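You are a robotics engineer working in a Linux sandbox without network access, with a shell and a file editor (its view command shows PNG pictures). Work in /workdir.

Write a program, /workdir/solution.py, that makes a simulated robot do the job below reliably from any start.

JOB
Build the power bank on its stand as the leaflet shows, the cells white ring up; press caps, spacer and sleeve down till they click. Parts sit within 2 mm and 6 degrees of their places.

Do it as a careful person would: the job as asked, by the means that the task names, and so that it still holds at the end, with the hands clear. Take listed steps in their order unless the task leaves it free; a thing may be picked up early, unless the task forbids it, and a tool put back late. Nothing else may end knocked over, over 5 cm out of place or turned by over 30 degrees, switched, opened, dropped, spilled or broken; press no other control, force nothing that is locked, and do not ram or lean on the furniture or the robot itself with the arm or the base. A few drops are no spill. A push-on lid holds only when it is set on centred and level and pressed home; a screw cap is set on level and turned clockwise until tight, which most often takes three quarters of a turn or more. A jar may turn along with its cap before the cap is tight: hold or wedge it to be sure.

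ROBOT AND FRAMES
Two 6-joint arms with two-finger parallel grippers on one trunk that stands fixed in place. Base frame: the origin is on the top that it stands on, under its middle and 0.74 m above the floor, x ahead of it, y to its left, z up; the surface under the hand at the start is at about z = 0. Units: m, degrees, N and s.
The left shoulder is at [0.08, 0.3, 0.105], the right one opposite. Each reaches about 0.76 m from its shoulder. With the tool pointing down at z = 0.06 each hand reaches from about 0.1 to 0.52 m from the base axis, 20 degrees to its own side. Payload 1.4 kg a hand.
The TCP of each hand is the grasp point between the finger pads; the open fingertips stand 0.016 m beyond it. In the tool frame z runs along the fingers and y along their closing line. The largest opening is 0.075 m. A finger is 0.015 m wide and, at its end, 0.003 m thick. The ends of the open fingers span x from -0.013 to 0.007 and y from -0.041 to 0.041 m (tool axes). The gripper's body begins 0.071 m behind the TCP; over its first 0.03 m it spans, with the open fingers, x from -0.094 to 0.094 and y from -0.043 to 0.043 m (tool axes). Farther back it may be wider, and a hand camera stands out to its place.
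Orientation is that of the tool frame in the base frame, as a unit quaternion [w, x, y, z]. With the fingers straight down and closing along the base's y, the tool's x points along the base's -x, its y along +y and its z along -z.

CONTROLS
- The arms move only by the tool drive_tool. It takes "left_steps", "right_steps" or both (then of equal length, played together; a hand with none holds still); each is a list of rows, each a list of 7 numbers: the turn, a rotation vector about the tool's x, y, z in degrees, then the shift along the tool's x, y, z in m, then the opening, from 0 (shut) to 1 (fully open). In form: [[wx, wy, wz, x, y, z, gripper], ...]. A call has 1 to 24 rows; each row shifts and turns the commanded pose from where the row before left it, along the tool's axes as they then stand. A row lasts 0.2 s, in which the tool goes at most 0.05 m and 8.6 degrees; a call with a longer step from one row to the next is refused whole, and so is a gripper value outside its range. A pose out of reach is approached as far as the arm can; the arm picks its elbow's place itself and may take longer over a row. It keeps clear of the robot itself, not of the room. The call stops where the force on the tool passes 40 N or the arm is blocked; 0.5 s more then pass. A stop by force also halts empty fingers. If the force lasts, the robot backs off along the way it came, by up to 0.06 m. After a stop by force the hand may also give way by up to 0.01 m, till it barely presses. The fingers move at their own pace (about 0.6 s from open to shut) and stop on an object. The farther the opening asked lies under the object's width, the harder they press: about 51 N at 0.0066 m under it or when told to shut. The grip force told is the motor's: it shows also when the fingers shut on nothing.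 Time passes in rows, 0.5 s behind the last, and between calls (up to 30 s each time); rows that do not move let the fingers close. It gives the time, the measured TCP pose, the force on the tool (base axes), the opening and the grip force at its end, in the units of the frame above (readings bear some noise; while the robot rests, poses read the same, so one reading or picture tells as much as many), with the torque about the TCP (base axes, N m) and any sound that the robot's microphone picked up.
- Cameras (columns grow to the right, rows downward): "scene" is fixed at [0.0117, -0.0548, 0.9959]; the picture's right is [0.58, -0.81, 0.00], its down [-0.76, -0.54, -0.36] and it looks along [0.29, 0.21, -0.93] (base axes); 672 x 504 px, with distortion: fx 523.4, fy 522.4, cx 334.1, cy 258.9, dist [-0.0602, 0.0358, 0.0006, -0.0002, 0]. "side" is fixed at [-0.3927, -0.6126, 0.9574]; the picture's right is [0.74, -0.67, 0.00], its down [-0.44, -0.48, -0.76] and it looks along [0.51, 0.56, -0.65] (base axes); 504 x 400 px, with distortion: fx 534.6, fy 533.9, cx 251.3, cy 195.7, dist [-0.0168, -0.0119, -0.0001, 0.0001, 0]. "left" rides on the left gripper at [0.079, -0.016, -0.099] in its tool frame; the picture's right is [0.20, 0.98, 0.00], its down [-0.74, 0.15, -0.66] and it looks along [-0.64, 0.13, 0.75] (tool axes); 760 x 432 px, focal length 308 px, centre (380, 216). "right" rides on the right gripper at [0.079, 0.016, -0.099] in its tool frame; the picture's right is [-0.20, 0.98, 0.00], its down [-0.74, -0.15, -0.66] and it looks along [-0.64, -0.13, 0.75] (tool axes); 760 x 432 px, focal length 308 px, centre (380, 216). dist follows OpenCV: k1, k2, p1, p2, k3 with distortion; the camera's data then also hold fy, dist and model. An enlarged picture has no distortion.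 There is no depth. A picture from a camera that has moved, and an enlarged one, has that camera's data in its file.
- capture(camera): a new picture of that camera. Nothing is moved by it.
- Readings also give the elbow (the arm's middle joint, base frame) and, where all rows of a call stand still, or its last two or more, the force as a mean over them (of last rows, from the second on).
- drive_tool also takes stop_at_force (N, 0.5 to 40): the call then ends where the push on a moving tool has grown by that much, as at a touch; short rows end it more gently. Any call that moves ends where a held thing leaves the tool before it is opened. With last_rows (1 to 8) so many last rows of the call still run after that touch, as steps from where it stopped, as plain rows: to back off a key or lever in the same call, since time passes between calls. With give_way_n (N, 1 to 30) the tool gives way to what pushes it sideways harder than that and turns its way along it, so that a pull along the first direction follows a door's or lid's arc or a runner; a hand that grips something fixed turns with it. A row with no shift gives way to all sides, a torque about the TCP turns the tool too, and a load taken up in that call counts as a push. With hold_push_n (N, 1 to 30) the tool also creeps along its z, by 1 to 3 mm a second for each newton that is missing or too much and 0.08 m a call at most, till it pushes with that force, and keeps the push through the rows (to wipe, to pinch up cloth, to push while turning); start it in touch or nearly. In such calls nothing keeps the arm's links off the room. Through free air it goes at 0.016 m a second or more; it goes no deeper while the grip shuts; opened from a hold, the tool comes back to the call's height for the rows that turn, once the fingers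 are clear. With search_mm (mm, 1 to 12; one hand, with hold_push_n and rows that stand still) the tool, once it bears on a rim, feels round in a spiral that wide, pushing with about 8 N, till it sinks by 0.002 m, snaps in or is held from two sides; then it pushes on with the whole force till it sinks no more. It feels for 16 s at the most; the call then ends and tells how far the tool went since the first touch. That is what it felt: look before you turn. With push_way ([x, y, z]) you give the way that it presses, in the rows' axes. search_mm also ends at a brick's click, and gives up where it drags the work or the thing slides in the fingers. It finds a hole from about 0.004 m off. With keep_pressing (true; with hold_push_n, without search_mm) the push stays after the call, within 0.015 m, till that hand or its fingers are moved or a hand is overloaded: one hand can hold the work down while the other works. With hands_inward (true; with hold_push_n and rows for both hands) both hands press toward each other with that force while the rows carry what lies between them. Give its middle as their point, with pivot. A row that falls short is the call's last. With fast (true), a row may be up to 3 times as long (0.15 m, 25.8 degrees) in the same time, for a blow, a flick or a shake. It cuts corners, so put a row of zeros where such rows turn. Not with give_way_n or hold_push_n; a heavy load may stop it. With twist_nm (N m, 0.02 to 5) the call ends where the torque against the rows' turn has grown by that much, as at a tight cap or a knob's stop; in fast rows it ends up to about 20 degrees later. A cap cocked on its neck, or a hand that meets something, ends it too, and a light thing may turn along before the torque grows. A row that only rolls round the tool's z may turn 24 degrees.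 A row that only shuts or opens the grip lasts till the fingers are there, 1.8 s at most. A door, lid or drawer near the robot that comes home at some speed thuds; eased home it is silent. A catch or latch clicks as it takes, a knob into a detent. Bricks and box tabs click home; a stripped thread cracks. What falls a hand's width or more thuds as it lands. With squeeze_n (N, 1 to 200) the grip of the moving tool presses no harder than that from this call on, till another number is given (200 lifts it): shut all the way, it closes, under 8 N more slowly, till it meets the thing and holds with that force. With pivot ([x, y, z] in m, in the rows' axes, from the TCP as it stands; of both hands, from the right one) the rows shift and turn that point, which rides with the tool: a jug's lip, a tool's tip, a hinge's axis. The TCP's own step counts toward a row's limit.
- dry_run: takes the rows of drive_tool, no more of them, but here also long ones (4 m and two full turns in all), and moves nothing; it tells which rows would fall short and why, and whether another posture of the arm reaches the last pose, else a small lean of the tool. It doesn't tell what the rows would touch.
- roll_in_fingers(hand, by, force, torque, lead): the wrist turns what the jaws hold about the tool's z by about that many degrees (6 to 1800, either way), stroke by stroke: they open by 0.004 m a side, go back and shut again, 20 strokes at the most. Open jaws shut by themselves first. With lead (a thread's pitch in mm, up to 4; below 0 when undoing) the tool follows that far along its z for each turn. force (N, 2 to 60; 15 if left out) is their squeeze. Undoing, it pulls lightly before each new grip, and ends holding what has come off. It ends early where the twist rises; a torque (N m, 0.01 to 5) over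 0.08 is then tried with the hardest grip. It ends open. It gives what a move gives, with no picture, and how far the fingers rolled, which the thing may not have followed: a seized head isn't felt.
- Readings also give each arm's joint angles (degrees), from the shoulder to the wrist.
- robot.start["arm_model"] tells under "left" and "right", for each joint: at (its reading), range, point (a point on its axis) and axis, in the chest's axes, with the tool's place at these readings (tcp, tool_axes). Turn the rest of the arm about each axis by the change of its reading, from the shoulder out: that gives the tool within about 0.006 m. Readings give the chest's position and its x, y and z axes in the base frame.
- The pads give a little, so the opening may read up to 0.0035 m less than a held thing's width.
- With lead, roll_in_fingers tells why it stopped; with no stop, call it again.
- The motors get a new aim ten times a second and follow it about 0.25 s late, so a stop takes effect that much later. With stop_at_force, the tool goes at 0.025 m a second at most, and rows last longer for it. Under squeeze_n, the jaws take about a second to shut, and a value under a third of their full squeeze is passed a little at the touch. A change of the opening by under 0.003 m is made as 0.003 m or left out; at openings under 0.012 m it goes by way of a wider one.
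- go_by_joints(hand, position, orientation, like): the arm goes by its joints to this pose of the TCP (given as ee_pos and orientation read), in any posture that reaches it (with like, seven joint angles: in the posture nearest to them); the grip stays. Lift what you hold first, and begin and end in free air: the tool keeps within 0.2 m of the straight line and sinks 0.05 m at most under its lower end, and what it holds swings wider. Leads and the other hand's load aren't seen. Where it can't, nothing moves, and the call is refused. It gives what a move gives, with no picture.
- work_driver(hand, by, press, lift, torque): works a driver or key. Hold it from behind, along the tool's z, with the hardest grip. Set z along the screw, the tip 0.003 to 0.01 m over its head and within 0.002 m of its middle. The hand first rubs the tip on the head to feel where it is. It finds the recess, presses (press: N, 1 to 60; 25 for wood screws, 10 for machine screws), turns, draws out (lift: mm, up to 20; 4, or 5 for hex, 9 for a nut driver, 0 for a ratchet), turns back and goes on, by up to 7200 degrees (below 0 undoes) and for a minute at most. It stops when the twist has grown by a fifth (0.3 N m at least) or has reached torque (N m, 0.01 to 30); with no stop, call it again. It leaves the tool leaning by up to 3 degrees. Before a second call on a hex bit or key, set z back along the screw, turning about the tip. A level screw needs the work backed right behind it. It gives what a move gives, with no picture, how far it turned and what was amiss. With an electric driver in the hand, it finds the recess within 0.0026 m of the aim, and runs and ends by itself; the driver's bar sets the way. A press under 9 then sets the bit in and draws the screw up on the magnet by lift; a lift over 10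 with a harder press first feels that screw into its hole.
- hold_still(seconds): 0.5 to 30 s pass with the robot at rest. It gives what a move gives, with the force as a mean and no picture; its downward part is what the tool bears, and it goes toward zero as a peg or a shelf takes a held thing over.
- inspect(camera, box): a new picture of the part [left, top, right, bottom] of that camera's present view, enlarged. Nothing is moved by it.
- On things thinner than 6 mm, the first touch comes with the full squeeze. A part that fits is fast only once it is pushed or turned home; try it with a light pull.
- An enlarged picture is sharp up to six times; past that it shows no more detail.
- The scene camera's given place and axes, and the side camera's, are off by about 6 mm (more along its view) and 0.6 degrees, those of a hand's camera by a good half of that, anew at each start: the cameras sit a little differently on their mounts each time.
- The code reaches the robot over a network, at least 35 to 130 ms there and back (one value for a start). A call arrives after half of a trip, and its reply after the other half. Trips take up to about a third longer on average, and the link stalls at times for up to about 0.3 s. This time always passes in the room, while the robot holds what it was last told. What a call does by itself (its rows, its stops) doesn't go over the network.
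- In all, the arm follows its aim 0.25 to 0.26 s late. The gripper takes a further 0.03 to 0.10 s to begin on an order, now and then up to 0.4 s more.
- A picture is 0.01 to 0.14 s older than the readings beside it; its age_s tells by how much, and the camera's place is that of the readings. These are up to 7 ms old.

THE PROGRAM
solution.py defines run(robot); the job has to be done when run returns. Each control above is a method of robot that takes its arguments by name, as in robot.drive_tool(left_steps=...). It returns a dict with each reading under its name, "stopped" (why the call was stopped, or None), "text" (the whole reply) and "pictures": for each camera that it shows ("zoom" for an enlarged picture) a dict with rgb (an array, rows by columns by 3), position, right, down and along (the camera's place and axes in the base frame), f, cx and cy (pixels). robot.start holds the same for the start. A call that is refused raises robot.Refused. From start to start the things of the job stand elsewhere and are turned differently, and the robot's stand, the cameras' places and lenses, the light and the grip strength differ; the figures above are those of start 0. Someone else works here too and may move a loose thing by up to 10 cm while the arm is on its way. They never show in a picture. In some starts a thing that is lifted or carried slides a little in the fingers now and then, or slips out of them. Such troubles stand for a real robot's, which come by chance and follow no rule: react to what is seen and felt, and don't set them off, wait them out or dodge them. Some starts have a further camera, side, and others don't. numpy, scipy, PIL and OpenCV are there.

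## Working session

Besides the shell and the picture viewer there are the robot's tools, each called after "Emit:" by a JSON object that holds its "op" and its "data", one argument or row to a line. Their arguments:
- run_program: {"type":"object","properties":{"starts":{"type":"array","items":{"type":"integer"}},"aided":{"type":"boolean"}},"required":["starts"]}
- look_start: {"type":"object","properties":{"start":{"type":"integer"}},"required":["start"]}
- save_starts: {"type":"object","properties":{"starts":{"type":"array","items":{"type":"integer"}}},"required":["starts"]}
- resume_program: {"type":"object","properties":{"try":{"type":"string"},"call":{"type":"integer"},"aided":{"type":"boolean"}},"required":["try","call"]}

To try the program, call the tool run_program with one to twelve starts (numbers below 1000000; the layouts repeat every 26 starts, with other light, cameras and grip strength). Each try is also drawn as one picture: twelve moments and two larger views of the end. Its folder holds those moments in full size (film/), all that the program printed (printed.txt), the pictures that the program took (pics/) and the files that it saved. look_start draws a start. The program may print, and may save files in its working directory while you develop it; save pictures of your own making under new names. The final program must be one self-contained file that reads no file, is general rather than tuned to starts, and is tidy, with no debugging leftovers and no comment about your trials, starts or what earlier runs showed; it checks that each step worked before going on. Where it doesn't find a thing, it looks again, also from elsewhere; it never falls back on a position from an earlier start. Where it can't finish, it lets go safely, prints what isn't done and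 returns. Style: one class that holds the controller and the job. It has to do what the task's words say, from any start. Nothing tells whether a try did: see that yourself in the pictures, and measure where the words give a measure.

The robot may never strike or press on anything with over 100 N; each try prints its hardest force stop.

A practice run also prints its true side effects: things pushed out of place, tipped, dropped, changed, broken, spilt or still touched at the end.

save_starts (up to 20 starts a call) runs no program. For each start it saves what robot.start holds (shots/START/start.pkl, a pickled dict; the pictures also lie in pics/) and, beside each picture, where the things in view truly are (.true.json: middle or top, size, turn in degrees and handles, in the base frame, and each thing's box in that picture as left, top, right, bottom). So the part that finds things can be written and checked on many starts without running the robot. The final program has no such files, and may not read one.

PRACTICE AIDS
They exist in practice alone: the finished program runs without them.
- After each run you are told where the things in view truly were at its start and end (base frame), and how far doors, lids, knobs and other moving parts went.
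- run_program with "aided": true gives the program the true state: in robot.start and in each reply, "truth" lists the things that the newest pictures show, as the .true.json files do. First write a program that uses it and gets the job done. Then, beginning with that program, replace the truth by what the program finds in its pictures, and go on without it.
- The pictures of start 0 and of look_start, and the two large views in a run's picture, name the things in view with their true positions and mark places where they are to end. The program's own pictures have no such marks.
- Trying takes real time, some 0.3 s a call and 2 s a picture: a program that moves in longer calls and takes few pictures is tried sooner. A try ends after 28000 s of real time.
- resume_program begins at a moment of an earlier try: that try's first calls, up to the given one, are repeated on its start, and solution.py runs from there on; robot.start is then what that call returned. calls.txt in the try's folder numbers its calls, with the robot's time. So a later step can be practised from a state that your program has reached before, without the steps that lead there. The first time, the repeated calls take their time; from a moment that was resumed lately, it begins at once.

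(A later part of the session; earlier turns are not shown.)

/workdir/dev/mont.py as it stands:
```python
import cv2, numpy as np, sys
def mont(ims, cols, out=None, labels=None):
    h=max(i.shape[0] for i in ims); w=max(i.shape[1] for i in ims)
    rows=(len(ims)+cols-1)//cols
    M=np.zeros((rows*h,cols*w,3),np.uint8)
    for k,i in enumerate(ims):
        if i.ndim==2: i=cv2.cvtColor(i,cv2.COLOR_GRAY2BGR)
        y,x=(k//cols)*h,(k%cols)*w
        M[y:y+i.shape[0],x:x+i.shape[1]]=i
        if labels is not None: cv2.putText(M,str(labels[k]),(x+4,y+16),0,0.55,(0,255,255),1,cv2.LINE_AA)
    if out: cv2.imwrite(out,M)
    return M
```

```bash
cd /workdir; ls; ls src dev; wc src/*
```

```text
dev
pics
runs
shots
solution.py
src
start0
v
dev:
__pycache__
cam.py
fit0.py
kin.py
lib.py
mont.py
refine.py
rig.py
rig2.py
shapes0.py
survey.py
tr.py

src:
a_geom.py
b_arm.py
c_shapes.py
d_vision.py
  127   550  3774 src/a_geom.py
   68   445  2866 src/b_arm.py
   44   392  2838 src/c_shapes.py
  292  2068 15220 src/d_vision.py
  531  3455 24698 total
```

```bash
cd /workdir; cat src/a_geom.py src/b_arm.py src/c_shapes.py
```

```text
"""Builds the power bank on its stand with two soft, camera-guided arms."""
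import itertools
from types import SimpleNamespace as Record

import cv2
import numpy as np
from scipy.spatial import ConvexHull
from scipy.spatial.transform import Rotation

MM = 1e-3
DEG = np.pi / 180
EX, EY, EZ = np.eye(3)


# ---------------------------------------------------------------- rigid motions

def rot(v):
    """Rotation matrix of a rotation vector."""
    return cv2.Rodrigues(np.asarray(v, float))[0]


def rotvec(R):
    return Rotation.from_matrix(R).as_rotvec()


def frame(R=None, p=None):
    X = np.eye(4)
    if R is not None:
        X[:3, :3] = R
    if p is not None:
        X[:3, 3] = p
    return X


def shift(x=0.0, y=0.0, z=0.0):
    return frame(p=(x, y, z))


def turn(axis, angle):
    return frame(rot(axis * angle))


def flat(x, y, z, yaw):
    return frame(rot(EZ * yaw), (x, y, z))


def inv(X):
    return frame(X[:3, :3].T, -X[:3, :3].T @ X[:3, 3])


def apply(X, points):
    return np.asarray(points) @ X[:3, :3].T + X[:3, 3]


def nudge(X, d):
    """X shifted by d[:3] and turned by d[3:], both along its own axes."""
    return X @ frame(rot(d[3:]), d[:3])


def offset(A, B):
    """The d for which nudge(A, d) is B."""
    D = inv(A) @ B
    return np.r_[D[:3, 3], rotvec(D[:3, :3])]


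def adjoint(X):
    """Carries a small shift and turn from the axes of X to those that X is given in."""
    R, p = X[:3, :3], X[:3, 3]
    return np.block([[R, np.cross(p, R.T).T], [np.zeros((3, 3)), R]])


def spread(*sigma):
    """Covariance of a pose from three shifts in mm and three turns in degrees."""
    return np.diag(np.multiply(sigma, [MM] * 3 + [DEG] * 3) ** 2)


def yaw_of(X):
    return np.arctan2(X[1, 0], X[0, 0])


def tilt_of(X):
    return np.arccos(np.clip(X[2, 2], -1, 1))


def unit(v):
    return v / np.maximum(np.linalg.norm(v, axis=-1, keepdims=True), 1e-12)


# ---------------------------------------------------------------- shapes (given in mm)

def rounded(length, width, radius, z, x=0.0, y=0.0, steps=4):
    """Level outline of a rectangle with rounded corners."""
    points = []
    for k, (sx, sy) in enumerate(((1, 1), (-1, 1), (-1, -1), (1, -1))):
        a = (k + np.linspace(0, 1, steps + 1)) * np.pi / 2
        points.append(np.c_[x + sx * (length / 2 - radius) + radius * np.cos(a),
                            y + sy * (width / 2 - radius) + radius * np.sin(a), np.full(len(a), z)])
    return np.vstack(points) * MM


def disc(radius, z, x=0.0, y=0.0, steps=20, phase=0.0):
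    a = (np.arange(steps) + phase) * 2 * np.pi / steps
    return np.c_[x + radius * np.cos(a), y + radius * np.sin(a), np.full(steps, z)] * MM


def slab(length, width, radius, z0, z1, bevel=0.0, x=0.0, y=0.0, steps=4):
    """Corner points of an upright prism whose upper and lower edges are bevelled."""
    rings = [(0, z0 + bevel), (0, z1 - bevel)]
    if bevel:
        rings += [(0.3 * bevel, z0 + 0.3 * bevel), (0.3 * bevel, z1 - 0.3 * bevel), (bevel, z0), (bevel, z1)]
    return np.vstack([rounded(length - 2 * d, width - 2 * d, max(radius - d, 0.01), z, x, y, steps)
                      for d, z in rings])


def planes(points):
    """Bounding planes (outward normal, offset) of the convex hull of the points."""
    return np.unique(ConvexHull(points).equations.round(5), axis=0)


def hidden(eye, points, bounds, margin):
    """Which points lie behind or in a convex body, grown by the margin, as seen from the eye."""
    start = bounds[:, :3] @ eye + bounds[:, 3] - margin
    rate = (points - eye) @ bounds[:, :3].T
    t = -start / np.where(np.abs(rate) < 1e-12, 1e-12, rate)
    enter = np.where(rate < 0, t, 0).max(axis=1)
    leave = np.where(rate >= 0, t, 1).min(axis=1)
    return enter < np.minimum(leave, 1)


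# ---------------------------------------------------------------- the arms

UPPER_ARM, FOREARM, WRIST_LINK = 0.264, np.array([0.245, 0.0, 0.06]), 0.074
SHOULDER = np.array([0.02, 0.0, 0.1051])
WRIST_TO_TCP = np.array([0.044, 0.0, 0.1662])
TOOL_AT_ZERO = np.array([[0.0, 0.0, 1.0], [0.0, 1.0, 0.0], [-1.0, 0.0, 0.0]])
BASES = {'left': np.array([0.06, 0.3, 0.0]), 'right': np.array([0.06, -0.3, 0.0])}
LIMITS = np.array([[-145, -86, -84, -87, -86, -116], [145, 115, 82, 87, 86, 116]]) * DEG


def about(axis, angle):
    """Rotation matrices about the x (0), y (1) or z (2) axis for an array of angles."""
    R = np.zeros(np.shape(angle) + (3, 3))
    i, j = (axis + 1) % 3, (axis + 2) % 3
    R[..., axis, axis] = 1
    R[..., i, i] = R[..., j, j] = np.cos(angle)
    R[..., j, i] = np.sin(angle)
    R[..., i, j] = -R[..., j, i]
    return R


def chain(base, q):
    """Tool poses and the shoulder, elbow, forearm end and wrist points for arrays of joint angles."""
    q = np.asarray(q)
    R = about(2, q[..., 0])
    joints = [base + R @ SHOULDER]
    for k, link in ((1, EZ * UPPER_ARM), (2, FOREARM), (3, EX * WRIST_LINK)):
        R = R @ about(1, q[..., k])
        joints.append(joints[-1] + R @ link)
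    R = R @ about(2, q[..., 4]) @ about(0, q[..., 5]) @ TOOL_AT_ZERO
    X = np.zeros(q.shape[:-1] + (4, 4))
    X[..., :3, :3], X[..., :3, 3], X[..., 3, 3] = R, joints[-1] + R @ WRIST_TO_TCP, 1
    return X, np.stack(joints, -2)


def forward(base, q):
    return chain(base, q)[0]


def inverse(base, X):
    """Joint angles (elbow up) for arrays of tool poses; NaN where the arm is too short."""
    R = X[..., :3, :3]
    w = X[..., :3, 3] - R @ WRIST_TO_TCP - base
    q1 = np.arctan2(w[..., 1], w[..., 0])
    M = about(2, -q1) @ R @ TOOL_AT_ZERO.T
    pitch = np.arctan2(-M[..., 2, 0], M[..., 0, 0])
    a = np.hypot(w[..., 0], w[..., 1]) - WRIST_LINK * np.cos(pitch) - SHOULDER[0]
    b = w[..., 2] + WRIST_LINK * np.sin(pitch) - SHOULDER[2]
    fore = np.linalg.norm(FOREARM)
    c = (a * a + b * b - UPPER_ARM ** 2 - fore ** 2) / (2 * UPPER_ARM * fore)
    bend = np.arccos(np.where(np.abs(c) < 0.98, c, np.nan))
    q2 = np.arctan2(a, b) - np.arctan2(fore * np.sin(bend), UPPER_ARM + fore * np.cos(bend))
    q3 = bend - np.arctan2(FOREARM[0], FOREARM[2])
    return np.stack([q1, q2, q3, pitch - q2 - q3, np.arcsin(np.clip(M[..., 1, 0], -1, 1)),
                     np.arctan2(-M[..., 1, 2], M[..., 1, 1])], -1)


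def slack(q):
    """Distance of the joint angles from their nearest limit; negative where they are out of reach."""
    return np.nan_to_num(np.minimum(q - LIMITS[0], LIMITS[1] - q).min(-1), nan=-1.0)


def jacobian(base, q):
    """Motion of the tool along and about its own axes for each joint."""
    X = forward(base, np.vstack([q, q + 1e-5 * np.eye(6)]))
    return np.array([offset(X[0], Y) for Y in X[1:]]).T / 1e-5


# ---------------------------------------------------------------- the parts

def model(bodies, loops=()):
    """A thing as convex bodies and level loops on the first of them. Each comes with the colour
    weights under which its inside is brighter than its surroundings (None: its outline is unused)."""
    corners = np.vstack([points for points, _ in bodies])
    return Record(bodies=bodies, loops=loops, bounds=[planes(points) for points, _ in bodies],
                  corners=corners[ConvexHull(corners).vertices], low=corners.min(0), high=corners.max(0))


def jaws(width):
    """Both fingers in the tool's axes."""
    tip = [(5.8, 0, 16), (-4.6, 0, 16), (7, 1.7, 15.4), (6.8, 2.73, 15), (-4.6, 2, 15.4),
           (5, 0, -3), (-21.3, 0, -3), (6.8, 5.9, -3), (-19, 4, -3)]
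    root = [(7.5, 0, -2), (-21, 0, -2), (7.5, 6.5, -2), (-21, 6.5, -2), (-55, 0, -32),
            (7.5, 0, -57), (-95, 0, -45), (-95, 30, -45), (7.5, 31, -45), (7.5, 31, -57)]
    return model([((np.array(points) * MM + EY * (width / 2 + 0.18 * MM)) * [1, side, 1], weights)
                  for points, weights in ((tip, DARK), (root, None)) for side in (1, -1)])


DARK, LIGHT = (-0.25, -0.45, -0.3), (0.7, -0.1, 0.4)
ROW = np.arange(-2, 3) * 21.0
PINS, PORTS = (-47.0, 47.0), (-26.0, 26.0)
MODELS = {
    'stand': model([(slab(150, 80, 5.7, 0, 15, 0.8), (-0.1, -0.9, 1))],
                   [(rounded(121.5, 37.3, 16.6, 16.5), (0.5, 0.5, 0)), (rounded(115, 30.8, 13.1, 16.5), (-0.5, -0.5, 0))]),
    'foot cap': model([(np.vstack([slab(113.4, 29.4, 12.4, 0, 4.5, 0.6), slab(109.6, 26, 11, 5, 9.8, 0.3)]),
                        (-0.4, -0.4, -0.2))]),
    'plate': model([(slab(105.2, 21.4, 8.8, 0, 1.2), (1, -0.6, -0.4))] +
                   [(np.vstack([disc(5.8, 1.2, x), disc(5.2, 3, x)]), (-0.9, 0.1, 0.8)) for x in ROW]),
    'spacer': model([(slab(106, 22, 9.5, 0, 22), LIGHT)], [(disc(9.6, 22, x, steps=12), DARK) for x in ROW]),
    'cell': model([(np.vstack([disc(9.15, 0), disc(9.15, 65)]), (0.5, -1, 0.6))], [(disc(7.8, 65), (0, 1, 0))]),
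    'bridge': model([(slab(109.6, 25.4, 10.7, 0, 10.3, 1), (1, -1, 0))],
                    [(rounded(6.2, 12.2, 1, 10.4, x), (0, 0.5, 0.5)) for x in ROW]),
    'board': model([(slab(101.8, 18.5, 5.8, 0, 1.6), (-1, 0.7, -0.2))] +
                   [(slab(14.2, 6.6, 0.3, 1.6, 10.2, 0, x, steps=1), (1, -0.8, 0)) for x in PORTS],
                   [(disc(1.85, 1.6, x), (1, -0.6, 0)) for x in PINS]),
    'sleeve': model([(slab(113.4, 29.4, 12.4, 0, 86), (-0.4, -0.6, 1))]),
    'top cap': model([(slab(113.4, 29.4, 12.4, 4, 7, 0.5), LIGHT), (slab(109.6, 26, 11, 0, 4), None)],
                     [(rounded(15.6, 7.6, 0.3, 7, x), DARK) for x in PORTS] + [(disc(4.5, 7), DARK)]),
    'dust cap': model([(slab(20, 12, 2.6, 5, 9, 0.6), (1, -0.4, -0.6)), (slab(14, 6.5, 1, 0, 5), None)]),
}
```

```bash
cd /workdir; cat src/d_vision.py; cat dev/lib.py; cat dev/rig2.py; cat dev/survey.py; cat /tmp/a.py
```

```text
# ---------------------------------------------------------------- pictures

TABLE_COLOUR = np.array([85.0, 125.0, 104.0], np.float32)


def table_gain(rgb):
    """Gains that bring the green table top to its usual colour; None where it doesn't show."""
    r, g, b = (pixels := rgb[::4, ::4].reshape(-1, 3).astype(np.float32)).T
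    table = pixels[(g > 1.3 * r) & (g > 1.06 * b) & (b > 1.05 * r) & (g < 2.6 * r) & (g > 40) & (g < 250)]
    if len(table) < 0.04 * len(pixels):
        return None
    lit = table[table[:, 1] >= np.median(table[:, 1])]
    return TABLE_COLOUR / np.median(lit, axis=0)


def camera_pose(picture):
    axes = np.c_[picture['right'], picture['down'], picture['along']]
    return frame(Rotation.from_matrix(axes).as_matrix(), picture['position'])


def pixels(view, points):
    """Where points in the camera's axes lie in the view."""
    return points[..., :2] / np.maximum(points[..., 2:], 1e-3) * view.f + view.centre


def rays(view, where):
    where = (np.asarray(where, float) - view.centre) / view.f
    return np.concatenate([where, np.ones_like(where[..., :1])], -1)


def inside(view, where, border=0):
    height, width = view.image.shape[:2]
    return np.all((where >= border) & (where <= [width - 1 - border, height - 1 - border]), -1)


def sample(image, where):
    where = np.asarray(where, np.float32)
    return cv2.remap(image, where[..., 0], where[..., 1], cv2.INTER_LINEAR, borderMode=cv2.BORDER_REPLICATE)


def shrunk(view, factor):
    if factor <= 1:
        return view
    image = cv2.resize(view.image, None, fx=1 / factor, fy=1 / factor, interpolation=cv2.INTER_AREA)
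    return Record(image=image, f=view.f / factor, centre=(view.centre + 0.5) / factor - 0.5)


def cropped(view, where, margin):
    low = np.maximum(where.min(0) - margin, 0).astype(int)
    high = (where.max(0) + margin).astype(int)
    return Record(image=view.image[low[1]:high[1], low[0]:high[0]], f=view.f, centre=view.centre - low)


def outline(view, X, shape, step, blockers=()):
    """Points on the edges that the shape shows from pose X in the camera's axes, about a step of pixels
    apart, with their outward normals in the picture, their colour weights and the share that is in sight.
    Blockers are (pose in the camera's axes, model, margin)."""
    eye = inv(X)[:3, 3]
    lines = [(points, weights, k, True) for k, (points, weights) in enumerate(shape.bodies) if weights]
    lines += [(points, weights, 0, False) for points, weights in shape.loops if eye[2] > points[0, 2]]
    found = []
    for points, weights, owner, hull in lines:
        seen = apply(X, points)
        where = pixels(view, seen)
        a = cv2.convexHull(where.astype(np.float32), returnPoints=False)[:, 0] if hull else np.arange(len(points))
        b = np.roll(a, -1)
        along = where[b] - where[a]
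        length = np.linalg.norm(along, axis=1) + 1e-9
        count = int(np.clip(length.sum() / step, 10, 400))
        run = (np.arange(count) + 0.5) * length.sum() / count
        k = np.searchsorted(np.cumsum(length), run)
        t = 1 + (run - np.cumsum(length)[k]) / length[k]
        t = (t * seen[a[k], 2] / (t * seen[a[k], 2] + (1 - t) * seen[b[k], 2]))[:, None]
        sense = np.sign(np.sum(where[a, 0] * where[b, 1] - where[a, 1] * where[b, 0]))
        found.append(np.c_[points[a[k]] * (1 - t) + points[b[k]] * t, sense * unit(along[k])[:, ::-1] * [1, -1],
                           np.tile(weights, (count, 1)), np.full(count, owner)])
    found = np.vstack(found)
    points, owner = found[:, :3], found[:, 8]
    shown = np.ones(len(points), bool)
    for k, bounds in enumerate(shape.bounds):
        shown &= (owner == k) | ~hidden(eye, points + unit(eye - points) * MM, bounds, 0.15 * MM)
    seen = apply(X, points)
    clear = shown & inside(view, pixels(view, seen), 4) & (seen[:, 2] > 0.02)
    for Y, other, margin in blockers:
        ends = apply(inv(Y), seen - unit(seen) * (2.5 * margin + 0.5 * MM))
        for bounds in other.bounds:
            clear &= ~hidden(inv(Y)[:3, 3], ends, bounds, margin)
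    found = found[clear]
    return found[:, :3], found[:, 3:5], found[:, 5:8], clear.sum() / max(shown.sum(), 1)


def edge_offsets(view, where, normals, weights, reach):
    """How far along each normal the best edge of the wanted colour lies, and whether there is one."""
    steps = np.arange(-reach - 3, reach + 4)
    line = where[:, None] + steps[None, :, None] * normals[:, None]
    aside = 1.5 * (normals[:, ::-1] * [-1, 1])[:, None]
    profile = np.einsum('ijk,ik->ij', sum(sample(view.image, line + k * aside) for k in (-1, 0, 1)) / 3, weights)
    fall = (profile[:, :-4] + 2 * profile[:, 1:-3] - 2 * profile[:, 3:-1] - profile[:, 4:]) / 6
    steps = steps[3:-3]
    peak = (fall[:, 1:-1] >= fall[:, :-2]) & (fall[:, 1:-1] >= fall[:, 2:])
    score = np.where(peak, fall[:, 1:-1] * np.exp(-0.5 * (steps / (0.8 * reach)) ** 2), -1)
    i, j = np.arange(len(where)), score.argmax(1)
    before, best, after = fall[i, j], fall[i, j + 1], fall[i, j + 2]
    fine = np.clip(0.5 * (before - after) / np.minimum(before - 2 * best + after, -1e-6), -0.5, 0.5)
    return steps[j] + fine, (score[i, j] > 0) & (best > 3)


def pixel_rates(view, X, points, normals):
    """How far edge points move along their normals in the picture as the pose is nudged."""
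    seen = apply(X, points)
    g = np.c_[normals, -np.sum(normals * seen[:, :2], 1) / seen[:, 2]] * view.f / seen[:, 2:] @ X[:3, :3]
    return np.c_[g, np.cross(points, g)]


def rough_pose(view, X, shape, prior, blockers):
    """The best match of the outline among poses that the prior allows, and the step of that search in pixels."""
    middle = (shape.low + shape.high) / 2
    rates = pixel_rates(view, X, np.tile(middle, (2, 1)), np.eye(2))
    scatter = rates @ prior @ rates.T
    reach = min(3 * np.sqrt(np.linalg.eigvalsh(scatter)[-1]) + 3, 300)
    factor = max(1.0, reach / 18)
    small = shrunk(view, factor)
    smooth = cv2.GaussianBlur(small.image, (0, 0), 0.9)
    slopes = [cv2.Sobel(smooth, -1, 1, 0) / -8, cv2.Sobel(smooth, -1, 0, 1) / -8]
    span = np.arange(-round(reach / factor), round(reach / factor) + 1)
    moves = np.stack(np.meshgrid(span, span), -1).reshape(-1, 2)
    unlikely = 0.02 * np.sum(moves @ np.linalg.inv(scatter / factor ** 2 + np.eye(2)) * moves, 1)
    toward = unit(X[:3, :3].T @ apply(X, middle))
    radius = (shape.high - shape.low)[:2].max() / 2 * small.f / X[2, 3]

    def tries(sigma):
        count = min(int(2.5 * sigma * radius / 2 + 0.5), 5)
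        return np.linspace(-2.5 * sigma, 2.5 * sigma, 2 * count + 1) if count else [0.0]

    best = (-np.inf, X, moves[0] * 0)
    for yaw, scale in itertools.product(tries(np.sqrt(prior[5, 5])),
                                        tries(np.sqrt(toward @ prior[:3, :3] @ toward) / X[2, 3])):
        Y = nudge(X, np.r_[toward * scale * X[2, 3], 0, 0, yaw])
        points, normals, weights, _ = outline(small, Y, shape, max(2, radius / 9), blockers)
        if len(points) < 6:
            continue
        where = pixels(small, apply(Y, points))[:, None] + moves
        score = np.zeros(len(moves))
        for w in np.unique(weights, axis=0):
            these = np.all(weights == w, 1)
            fall = sum(sample(slope @ w.astype(np.float32), where[these]) * normals[these, k, None]
                       for k, slope in enumerate(slopes))
            score += np.clip(fall, -3, 6).sum(0)
        score = score / len(points) - unlikely
        if score.max() > best[0]:
            best = (score.max(), Y, moves[score.argmax()])
    _, Y, move = best
    ray = unit(apply(Y, middle))
    swing = frame(rot(np.cross(ray, unit(rays(small, pixels(small, ray) + move)))))
    d = offset(X, Y) + prior @ rates.T @ np.linalg.solve(scatter + 1e-3 * np.eye(2), move * factor)
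    Z = nudge(X, d)
    Z[:3, 3] += unit(apply(swing @ Y, middle)) * np.linalg.norm(apply(Z, middle)) - apply(Z, middle)
    return Z, factor


def fit_pose(view, X, shape, prior, blockers=()):
    """Fits the shape's edges to the view, starting from the expected pose X with its covariance.
    Gives the pose, the information that the picture holds about it, the share of the edges in sight
    that was matched, and the share that is in sight; None where next to nothing is."""
    points, normals, _, _ = outline(view, X, shape, 12, blockers)
    if len(points) < 5:
        return None
    rates = pixel_rates(view, X, points, normals)
    reach = 2.5 * np.sqrt(np.sum(rates @ prior * rates, 1).mean())
    view = cropped(view, pixels(view, apply(X, shape.corners)), 3 * reach + 20)
    Y = X
    if reach > 9:
        Y, factor = rough_pose(view, X, shape, prior, blockers)
        reach = 4 * factor
    stiffness = np.linalg.inv(prior)
    for reach in (max(reach, 4), max(reach / 1.5, 4), max(reach / 2.5, 3), max(reach / 4, 3), 3):
        level = shrunk(view, reach / 7)
        reach = int(round(min(reach, 7)))
        points, normals, weights, share = outline(level, Y, shape, 4, blockers)
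        if len(points) < 8:
            return None
        where = pixels(level, apply(Y, points))
        offsets, good = edge_offsets(level, where, normals, weights, reach)
        goal = where + offsets[:, None] * normals
        for _ in range(3):
            miss = np.sum((goal - pixels(level, apply(Y, points))) * normals, 1)
            rates = pixel_rates(level, Y, points, normals)
            w = good / (1 + (miss / (0.35 * reach)) ** 2) ** 2 * min(1.0, 60 / len(points))
            information = rates.T @ (rates * w[:, None])
            Y = nudge(Y, np.linalg.solve(information + stiffness, rates.T @ (w * miss) + stiffness @ offset(Y, X)))
    close = max(1.2, 0.3 * MM * view.f / Y[2, 3])
    return Record(pose=Y, information=information, match=np.mean(good & (np.abs(miss) < close)), share=share)


def mosaic(whole, tiles, zoom):
    """One undistorted view from enlarged pictures of the same camera, evened out in brightness."""
    height, width = np.multiply(whole['rgb'].shape[:2], zoom)
    view = Record(image=np.zeros((height, width, 3), np.float32), f=whole['f'] * zoom,
                  centre=np.array([whole['cx'], whole['cy']]) * zoom - 0.5)
    gain = table_gain(whole['rgb'])
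    gain = np.ones(3) if gain is None else gain
    for tile in tiles:
        k = view.f / tile['f']
        move = np.c_[np.eye(2) * k, view.centre - k * (np.array([tile['cx'], tile['cy']]) - 0.5)]
        rgb = tile['rgb'].astype(np.float32)
        same = cv2.warpAffine(whole['rgb'], np.c_[np.eye(2) * zoom / k, (0.5 * (zoom - 1) - move[:, 2]) / k],
                              rgb.shape[1::-1], borderMode=cv2.BORDER_REPLICATE)
        rgb *= (gain * np.median((same[::6, ::6] + 1.0) / (rgb[::6, ::6] + 1.0))).astype(np.float32)
        cv2.warpAffine(rgb, move, (int(width), int(height)), view.image, borderMode=cv2.BORDER_TRANSPARENT)
    return view


# ---------------------------------------------------------------- finding things

# Ranges of log(red / green), log(blue / green) and brightness.
COLOURS = {
    'table': ((-0.56, -0.24), (-0.3, -0.09), (35, 255)),
    'card': ((0.06, 0.24), (-0.33, -0.13), (45, 230)),
    'stand': ((-0.17, -0.035), (0.03, 0.16), (50, 170)),
    'foot cap': ((-0.2, 0.2), (-0.25, 0.2), (0, 62)),
    'plate': ((0.26, 0.65), (-0.55, -0.17), (60, 400)),
    'spacer': ((-0.1, 0.09), (-0.14, 0.02), (105, 400)),
    'cell': ((0.05, 0.8), (0.35, 1.3), (35, 400)),
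    'bridge': ((0.8, 2.5), (-0.45, 0.25), (55, 400)),
    'board': ((-1.3, -0.45), (-0.7, -0.31), (35, 200)),
    'sleeve': ((-1.6, -0.25), (0.17, 1.0), (25, 400)),
    'top cap': ((-0.07, 0.05), (-0.045, 0.06), (100, 400)),
    'dust cap': ((0.42, 1.0), (-1.6, -0.65), (70, 400)),
}
BENCH = np.array([[-0.1, -0.62], [0.64, 0.82]])


def coloured(view, *names):
    """Mask of the pixels that have one of the named colours."""
    if not hasattr(view, 'tints'):
        r, g, b = cv2.split(cv2.GaussianBlur(view.image, (0, 0), 0.8) + 1)
        view.tints = cv2.merge([np.log(r / g), np.log(b / g), np.maximum(np.maximum(r, g), b)])
    return np.any([cv2.inRange(view.tints, *np.transpose(COLOURS[name])) for name in names], 0)


def lookup(view, mask, points):
    """The mask's value at points given in the camera's axes; 0 outside the view."""
    scale = view.f / np.maximum(points[..., 2], 1e-3)
    u, v = (np.rint(points[..., k] * scale + view.centre[k]).astype(int) for k in (0, 1))
    within = (u >= 0) & (v >= 0) & (u < mask.shape[1]) & (v < mask.shape[0]) & (points[..., 2] > 0.02)
    return within & mask[v * within, u * within]


def lying(shape):
    """The pose of a tube or cell that has fallen over, about its middle."""
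    return shift(z=shape.high[1]) @ turn(EX, np.pi / 2) @ shift(z=-shape.high[2] / 2)


def likely_places(view, eye, kind, rest, count):
    """Poses at which the thing's colour fills its outline and the bench shows round it, best first."""
    to_camera = inv(eye)
    corners = apply(rest, MODELS[kind].corners)
    low, high = corners.min(0), corners.max(0)
    size = (high - low)[:2] / 2
    heights = (0.8 * high[2], 0.45 * high[2]) if high[2] > 0.04 else (high[2],)
    scale = view.f / max(eye[2, 3], 0.1)
    kernel = cv2.getStructuringElement(cv2.MORPH_ELLIPSE, (2 * int(scale * min(0.011, size.min() / 1.1)) + 1,) * 2)
    own = cv2.morphologyEx(coloured(view, kind).astype(np.uint8), cv2.MORPH_OPEN, np.ones((2, 2), np.uint8))
    own = cv2.morphologyEx(own, cv2.MORPH_CLOSE, kernel) > 0
    ground = coloured(view, 'table', 'card')
    way = rays(view, np.argwhere(own[::2, ::2])[:, ::-1] * 2) @ eye[:3, :3].T
    way = way[way[:, 2] < -0.1]
    pitch = np.clip(size.min() / 3, 3 * MM, 7 * MM)
    spots = np.rint((eye[:2, 3] + way[:, :2] * (heights[0] - eye[2, 3]) / way[:, 2:]) / pitch)
    spots = np.unique(spots @ [1, 1j]) * pitch
    spots = np.c_[spots.real, spots.imag, np.zeros(len(spots))]
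    spots = spots[np.all((spots[:, :2] > BENCH[0]) & (spots[:, :2] < BENCH[1]), 1)]
    square = np.stack(np.meshgrid(np.linspace(-0.85, 0.85, 6), np.linspace(-0.6, 0.6, 3)), -1).reshape(-1, 2)
    border = np.array([(x, y) for x in np.linspace(-1, 1, 5) for y in (-1, 0, 1) if max(abs(x), abs(y)) == 1])
    within = np.vstack([np.c_[square * size, np.full(len(square), z)] for z in heights])
    around = [np.c_[border * (size + 7 * MM), np.full(len(border), z)] for z in (low[2], high[2])]
    yaws = np.arange(0, np.pi, 10 * DEG) if size.max() > 1.2 * size.min() else np.zeros(1)
    scores = np.zeros((len(spots), len(yaws)))
    middles = apply(to_camera, spots)[:, None].astype(np.float32)
    for k, yaw in enumerate(yaws):
        R = to_camera[:3, :3] @ rot(EZ * yaw)
        clear = np.any([lookup(view, ground, middles + ring @ R.T) for ring in around], 0).mean(1)
        some = clear > 0.3
        scores[some, k] = lookup(view, own, middles[some] + within @ R.T).mean(1) * (0.3 + 0.7 * clear[some])
    places = []
    while len(places) < count and scores.size and scores.max() > 0.3:
        i, k = np.unravel_index(scores.argmax(), scores.shape)
        places.append(flat(*spots[i], yaws[k]) @ rest)
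        scores[np.linalg.norm(spots - spots[i], axis=1) < max(size.max(), 0.017)] = 0
    return places
import glob,pickle,time,sys
for _f in sorted(glob.glob('/workdir/src/*.py')): exec(compile(open(_f).read(),_f,'exec'))
np.set_printoptions(precision=3,suppress=True,linewidth=200)
from mont import mont
from tr import truth
KIND={'steel assembly stand':'stand','black foot cap':'foot cap','copper contact plate':'plate','white cell spacer':'spacer','purple round cell':'cell','red cell bridge':'bridge','green charger board':'board','blue metal sleeve':'sleeve','grey top cap':'top cap','orange dust cap':'dust cap'}
def rpose(r,h):
    w,x,y,z=r[h+'_orientation']; return frame(Rotation.from_quat([x,y,z,w]).as_matrix(),r[h+'_ee_pos'])
def mkview(c,gain=None):
    g=table_gain(c['rgb']) if gain is None else gain
    if g is None: g=np.ones(3,np.float32)
    return Record(image=c['rgb'].astype(np.float32)*g.astype(np.float32),f=c['f'],centre=np.array([c['cx'],c['cy']])-.5,pose=camera_pose(c),gain=g)
def draw(v,items,k=1,gamma=1):
    im=(255*np.clip(v.image[...,::-1]/255,0,1)**gamma).astype(np.uint8)
    if k!=1: im=cv2.resize(im,None,fx=k,fy=k,interpolation=cv2.INTER_CUBIC)
    im=np.ascontiguousarray(im)
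    for it in items:
        X,sh=it[:2]; P=outline(v,X,sh,4/k,it[2] if len(it)>2 else ())[0]
        for p in np.round((pixels(v,apply(X,P))+.5)*k-.5).astype(int): im[p[1],p[0]]=(0,255,255)
    return im
def cropat(v,X,im,half,k=1):
    c=pixels(v,X[:3,3])*k; return cv2.getRectSubPix(im,(2*half[0],2*half[1]),(float(round(c[0])),float(round(c[1]))))
def tpose(t):
    k=KIND[t['name']]; x,y,z=t['centre']
    if k=='sleeve' and t['foot_top_z'][1]-t['foot_top_z'][0]<.05:
        return flat(x,y,.0147,t['yaw']*DEG)@turn(EX,np.pi/2)@shift(z=-.043)
    return flat(x,y,t['foot_top_z'][0],t['yaw']*DEG)
import sys,glob,pickle,time
for f in ('a_geom','b_arm'): exec(open(f'/workdir/src/{f}.py').read())
np.set_printoptions(precision=3,suppress=True,linewidth=200)
def pose(r,h):
    w,x,y,z=r[h+'_orientation']; return frame(Rotation.from_quat([x,y,z,w]).as_matrix(),r[h+'_ee_pos'])
def down(yaw): return rot([0,0,yaw])@np.diag([-1.,1,-1])
def tool(h,p,j6=0,tilt=0):
    b=BASES[h]; a=np.arctan2(p[1]-b[1],p[0]-b[0])
    return frame(rot([0,0,a])@rot([0,-np.radians(tilt),0])@down(np.radians(j6)),p)
class Rig:
    def __init__(s,robot):
        s.robot=robot; s.r=robot.start; s.cmd={h:s.q(h) for h in BASES}; s.g={h:1. for h in BASES}; s.log=[]
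    def q(s,h): return inverse(BASES[h],pose(s.r,h))
    def ik(s,h,X): return inverse(BASES[h],X)
    def fk(s,h,q): return forward(BASES[h],q)
    def send(s,h,qs,**kw):
        rows=[]; c=s.fk(h,s.cmd[h])
        for q in qs:
            P=s.fk(h,q); d=offset(c,P); rows.append([*map(float,d[3:]/DEG),*map(float,d[:3]),s.g[h]]); c=P
        for i in range(0,len(rows),24):
            s.r=s.robot.drive_tool(**{h+'_steps':rows[i:i+24]},**kw)
            if 'out of reach' in s.r['text']: print('REACH',s.r['text'])
            if s.r['stopped']: print('STOP',s.r['stopped']); s.cmd[h]=s.q(h); break
        else: s.cmd[h]=np.array(qs[-1])
        s.log.append(('move',h,s.cmd[h].copy(),{k:v for k,v in s.r.items() if k not in('pictures',)}))
        return s.r
    def path(s,h,a,b,dp=.045,da=8):
        n=1
        while True:
            qs=a+(b-a)*np.arange(n+1)[:,None]/n; X=s.fk(h,qs); d=np.array([offset(A,B) for A,B in zip(X,X[1:])])
            if np.linalg.norm(d[:,:3],axis=1).max()<dp and np.linalg.norm(d[:,3:],axis=1).max()<da*DEG: return list(qs[1:])
            n+=1
    def goq(s,h,*qq,**kw):
        qs=[];a=s.cmd[h]
        for b in qq: qs+=s.path(h,a,b); a=b
        return s.send(h,qs,**kw)
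    def go(s,h,*XX,**kw): return s.goq(h,*[s.ik(h,X) for X in XX],**kw)
    def shot(s,cam,tag,box=None):
        c=s.robot.capture(camera=cam)['pictures'][cam] if box is None else s.robot.inspect(camera=cam,box=[float(b) for b in box])['pictures']['zoom']
        s.log.append(('pic',cam,tag,c,{k:v for k,v in s.r.items() if k not in('pictures',)})); return c
    def save(s,name='log.pkl'): pickle.dump(s.log,open(name,'wb'))
import pickle,glob,numpy as np,cv2
def load(s):
    return pickle.load(open(sorted(glob.glob(f'/workdir/runs/01[45]_start{s}/log.pkl')+glob.glob(f'/workdir/runs/016_start{s}/log.pkl'))[-1],'rb'))
def mosaic(L,tag):
    T=[l[3] for l in L if l[0]=='pic' and l[1]=='scene' and l[2]==tag]
    M=np.hstack([np.vstack([T[3*i+j]['rgb'] for j in range(3)]) for i in range(3)])
    return dict(T[0],rgb=M)
def sceneview(s,tag):
    import lib
    L=load(s); T=[l[3] for l in L if l[0]=='pic' and l[1]=='scene' and l[2]==tag]
    # emulate the whole picture from the tiles
    f=T[4]['f']/3; W=dict(T[0],rgb=np.zeros((504,672,3),np.uint8),f=f,cx=334.,cy=259.)
    for t in T:
        k=f/t['f']; im=cv2.GaussianBlur(t['rgb'],(0,0),1); cv2.warpAffine(im,np.c_[np.eye(2)*k,np.array([333.5,258.5])-k*(np.array([t['cx'],t['cy']])-.5)],(672,504),W['rgb'],borderMode=cv2.BORDER_TRANSPARENT)
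    v=lib.mosaic(W,T,3); v.pose=lib.camera_pose(T[0]); return v
import sys; sys.path.insert(0,'/workdir/dev')
from lib import *
from survey import load,sceneview
import collections
CNT={'cell':5,'dust cap':2}; Z={'foot cap':.01,'plate':.01,'board':.01,'bridge':.003}
tp=collections.defaultdict(list); fp=collections.defaultdict(list)
for s in range(26,38):
    views=[sceneview(s,'A'),sceneview(s,'B')]+[mkview(l[3]) for l in load(s) if l[0]=='pic' and l[1]!='scene' and l[2] in('B',)]
    T=[t for t in truth(s) if t['name'] in KIND]; best=np.zeros((len(T),4)); t0=time.time()
    for vi,v in enumerate(views):
        lo=shrunk(v,1.5 if vi<2 else 1)
        for k in MODELS:
            for rest in [shift(z=Z.get(k,0))]+([lying(MODELS[k])] if k=='sleeve' else []):
                for W in likely_places(lo,v.pose,k,rest,CNT.get(k,1)+2):
                    A=adjoint(inv(W)@shift(*W[:3,3])); C=A@(spread(5,5,7,.7,.7,.01 if k=='cell' else 5) if vi<2 else spread(6,6,10,2.5,2.5,.01 if k=='cell' else 5))@A.T
                    f=fit_pose(v,inv(v.pose)@W,MODELS[k],C)
                    if f is None: continue
                    c=apply(v.pose@f.pose,(MODELS[k].low+MODELS[k].high)/2)
                    d=[np.linalg.norm(c-t['centre'])+(KIND[t['name']]!=k)+(abs(tilt_of(tpose(t))-tilt_of(W))>1) for t in T]; i=np.argmin(d); q=f.match*min(1,f.share/.7)
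                    if d[i]<(.04 if vi<2 else .045): best[i,vi]=max(best[i,vi],q)
                    elif q>.4: fp[k].append((round(float(q),2),s,vi,(c*1e3).round().astype(int).tolist()))
    for t,b in zip(T,best):
        tp[KIND[t['name']]].append(b.max())
        if b.max()<.75: print(s,t['name'],t['centre'],b)
print(time.time()-t0)
for k in tp: print(k,np.sort(tp[k])[:6].round(2),'FP',sorted(fp[k])[::-1][:5])
```

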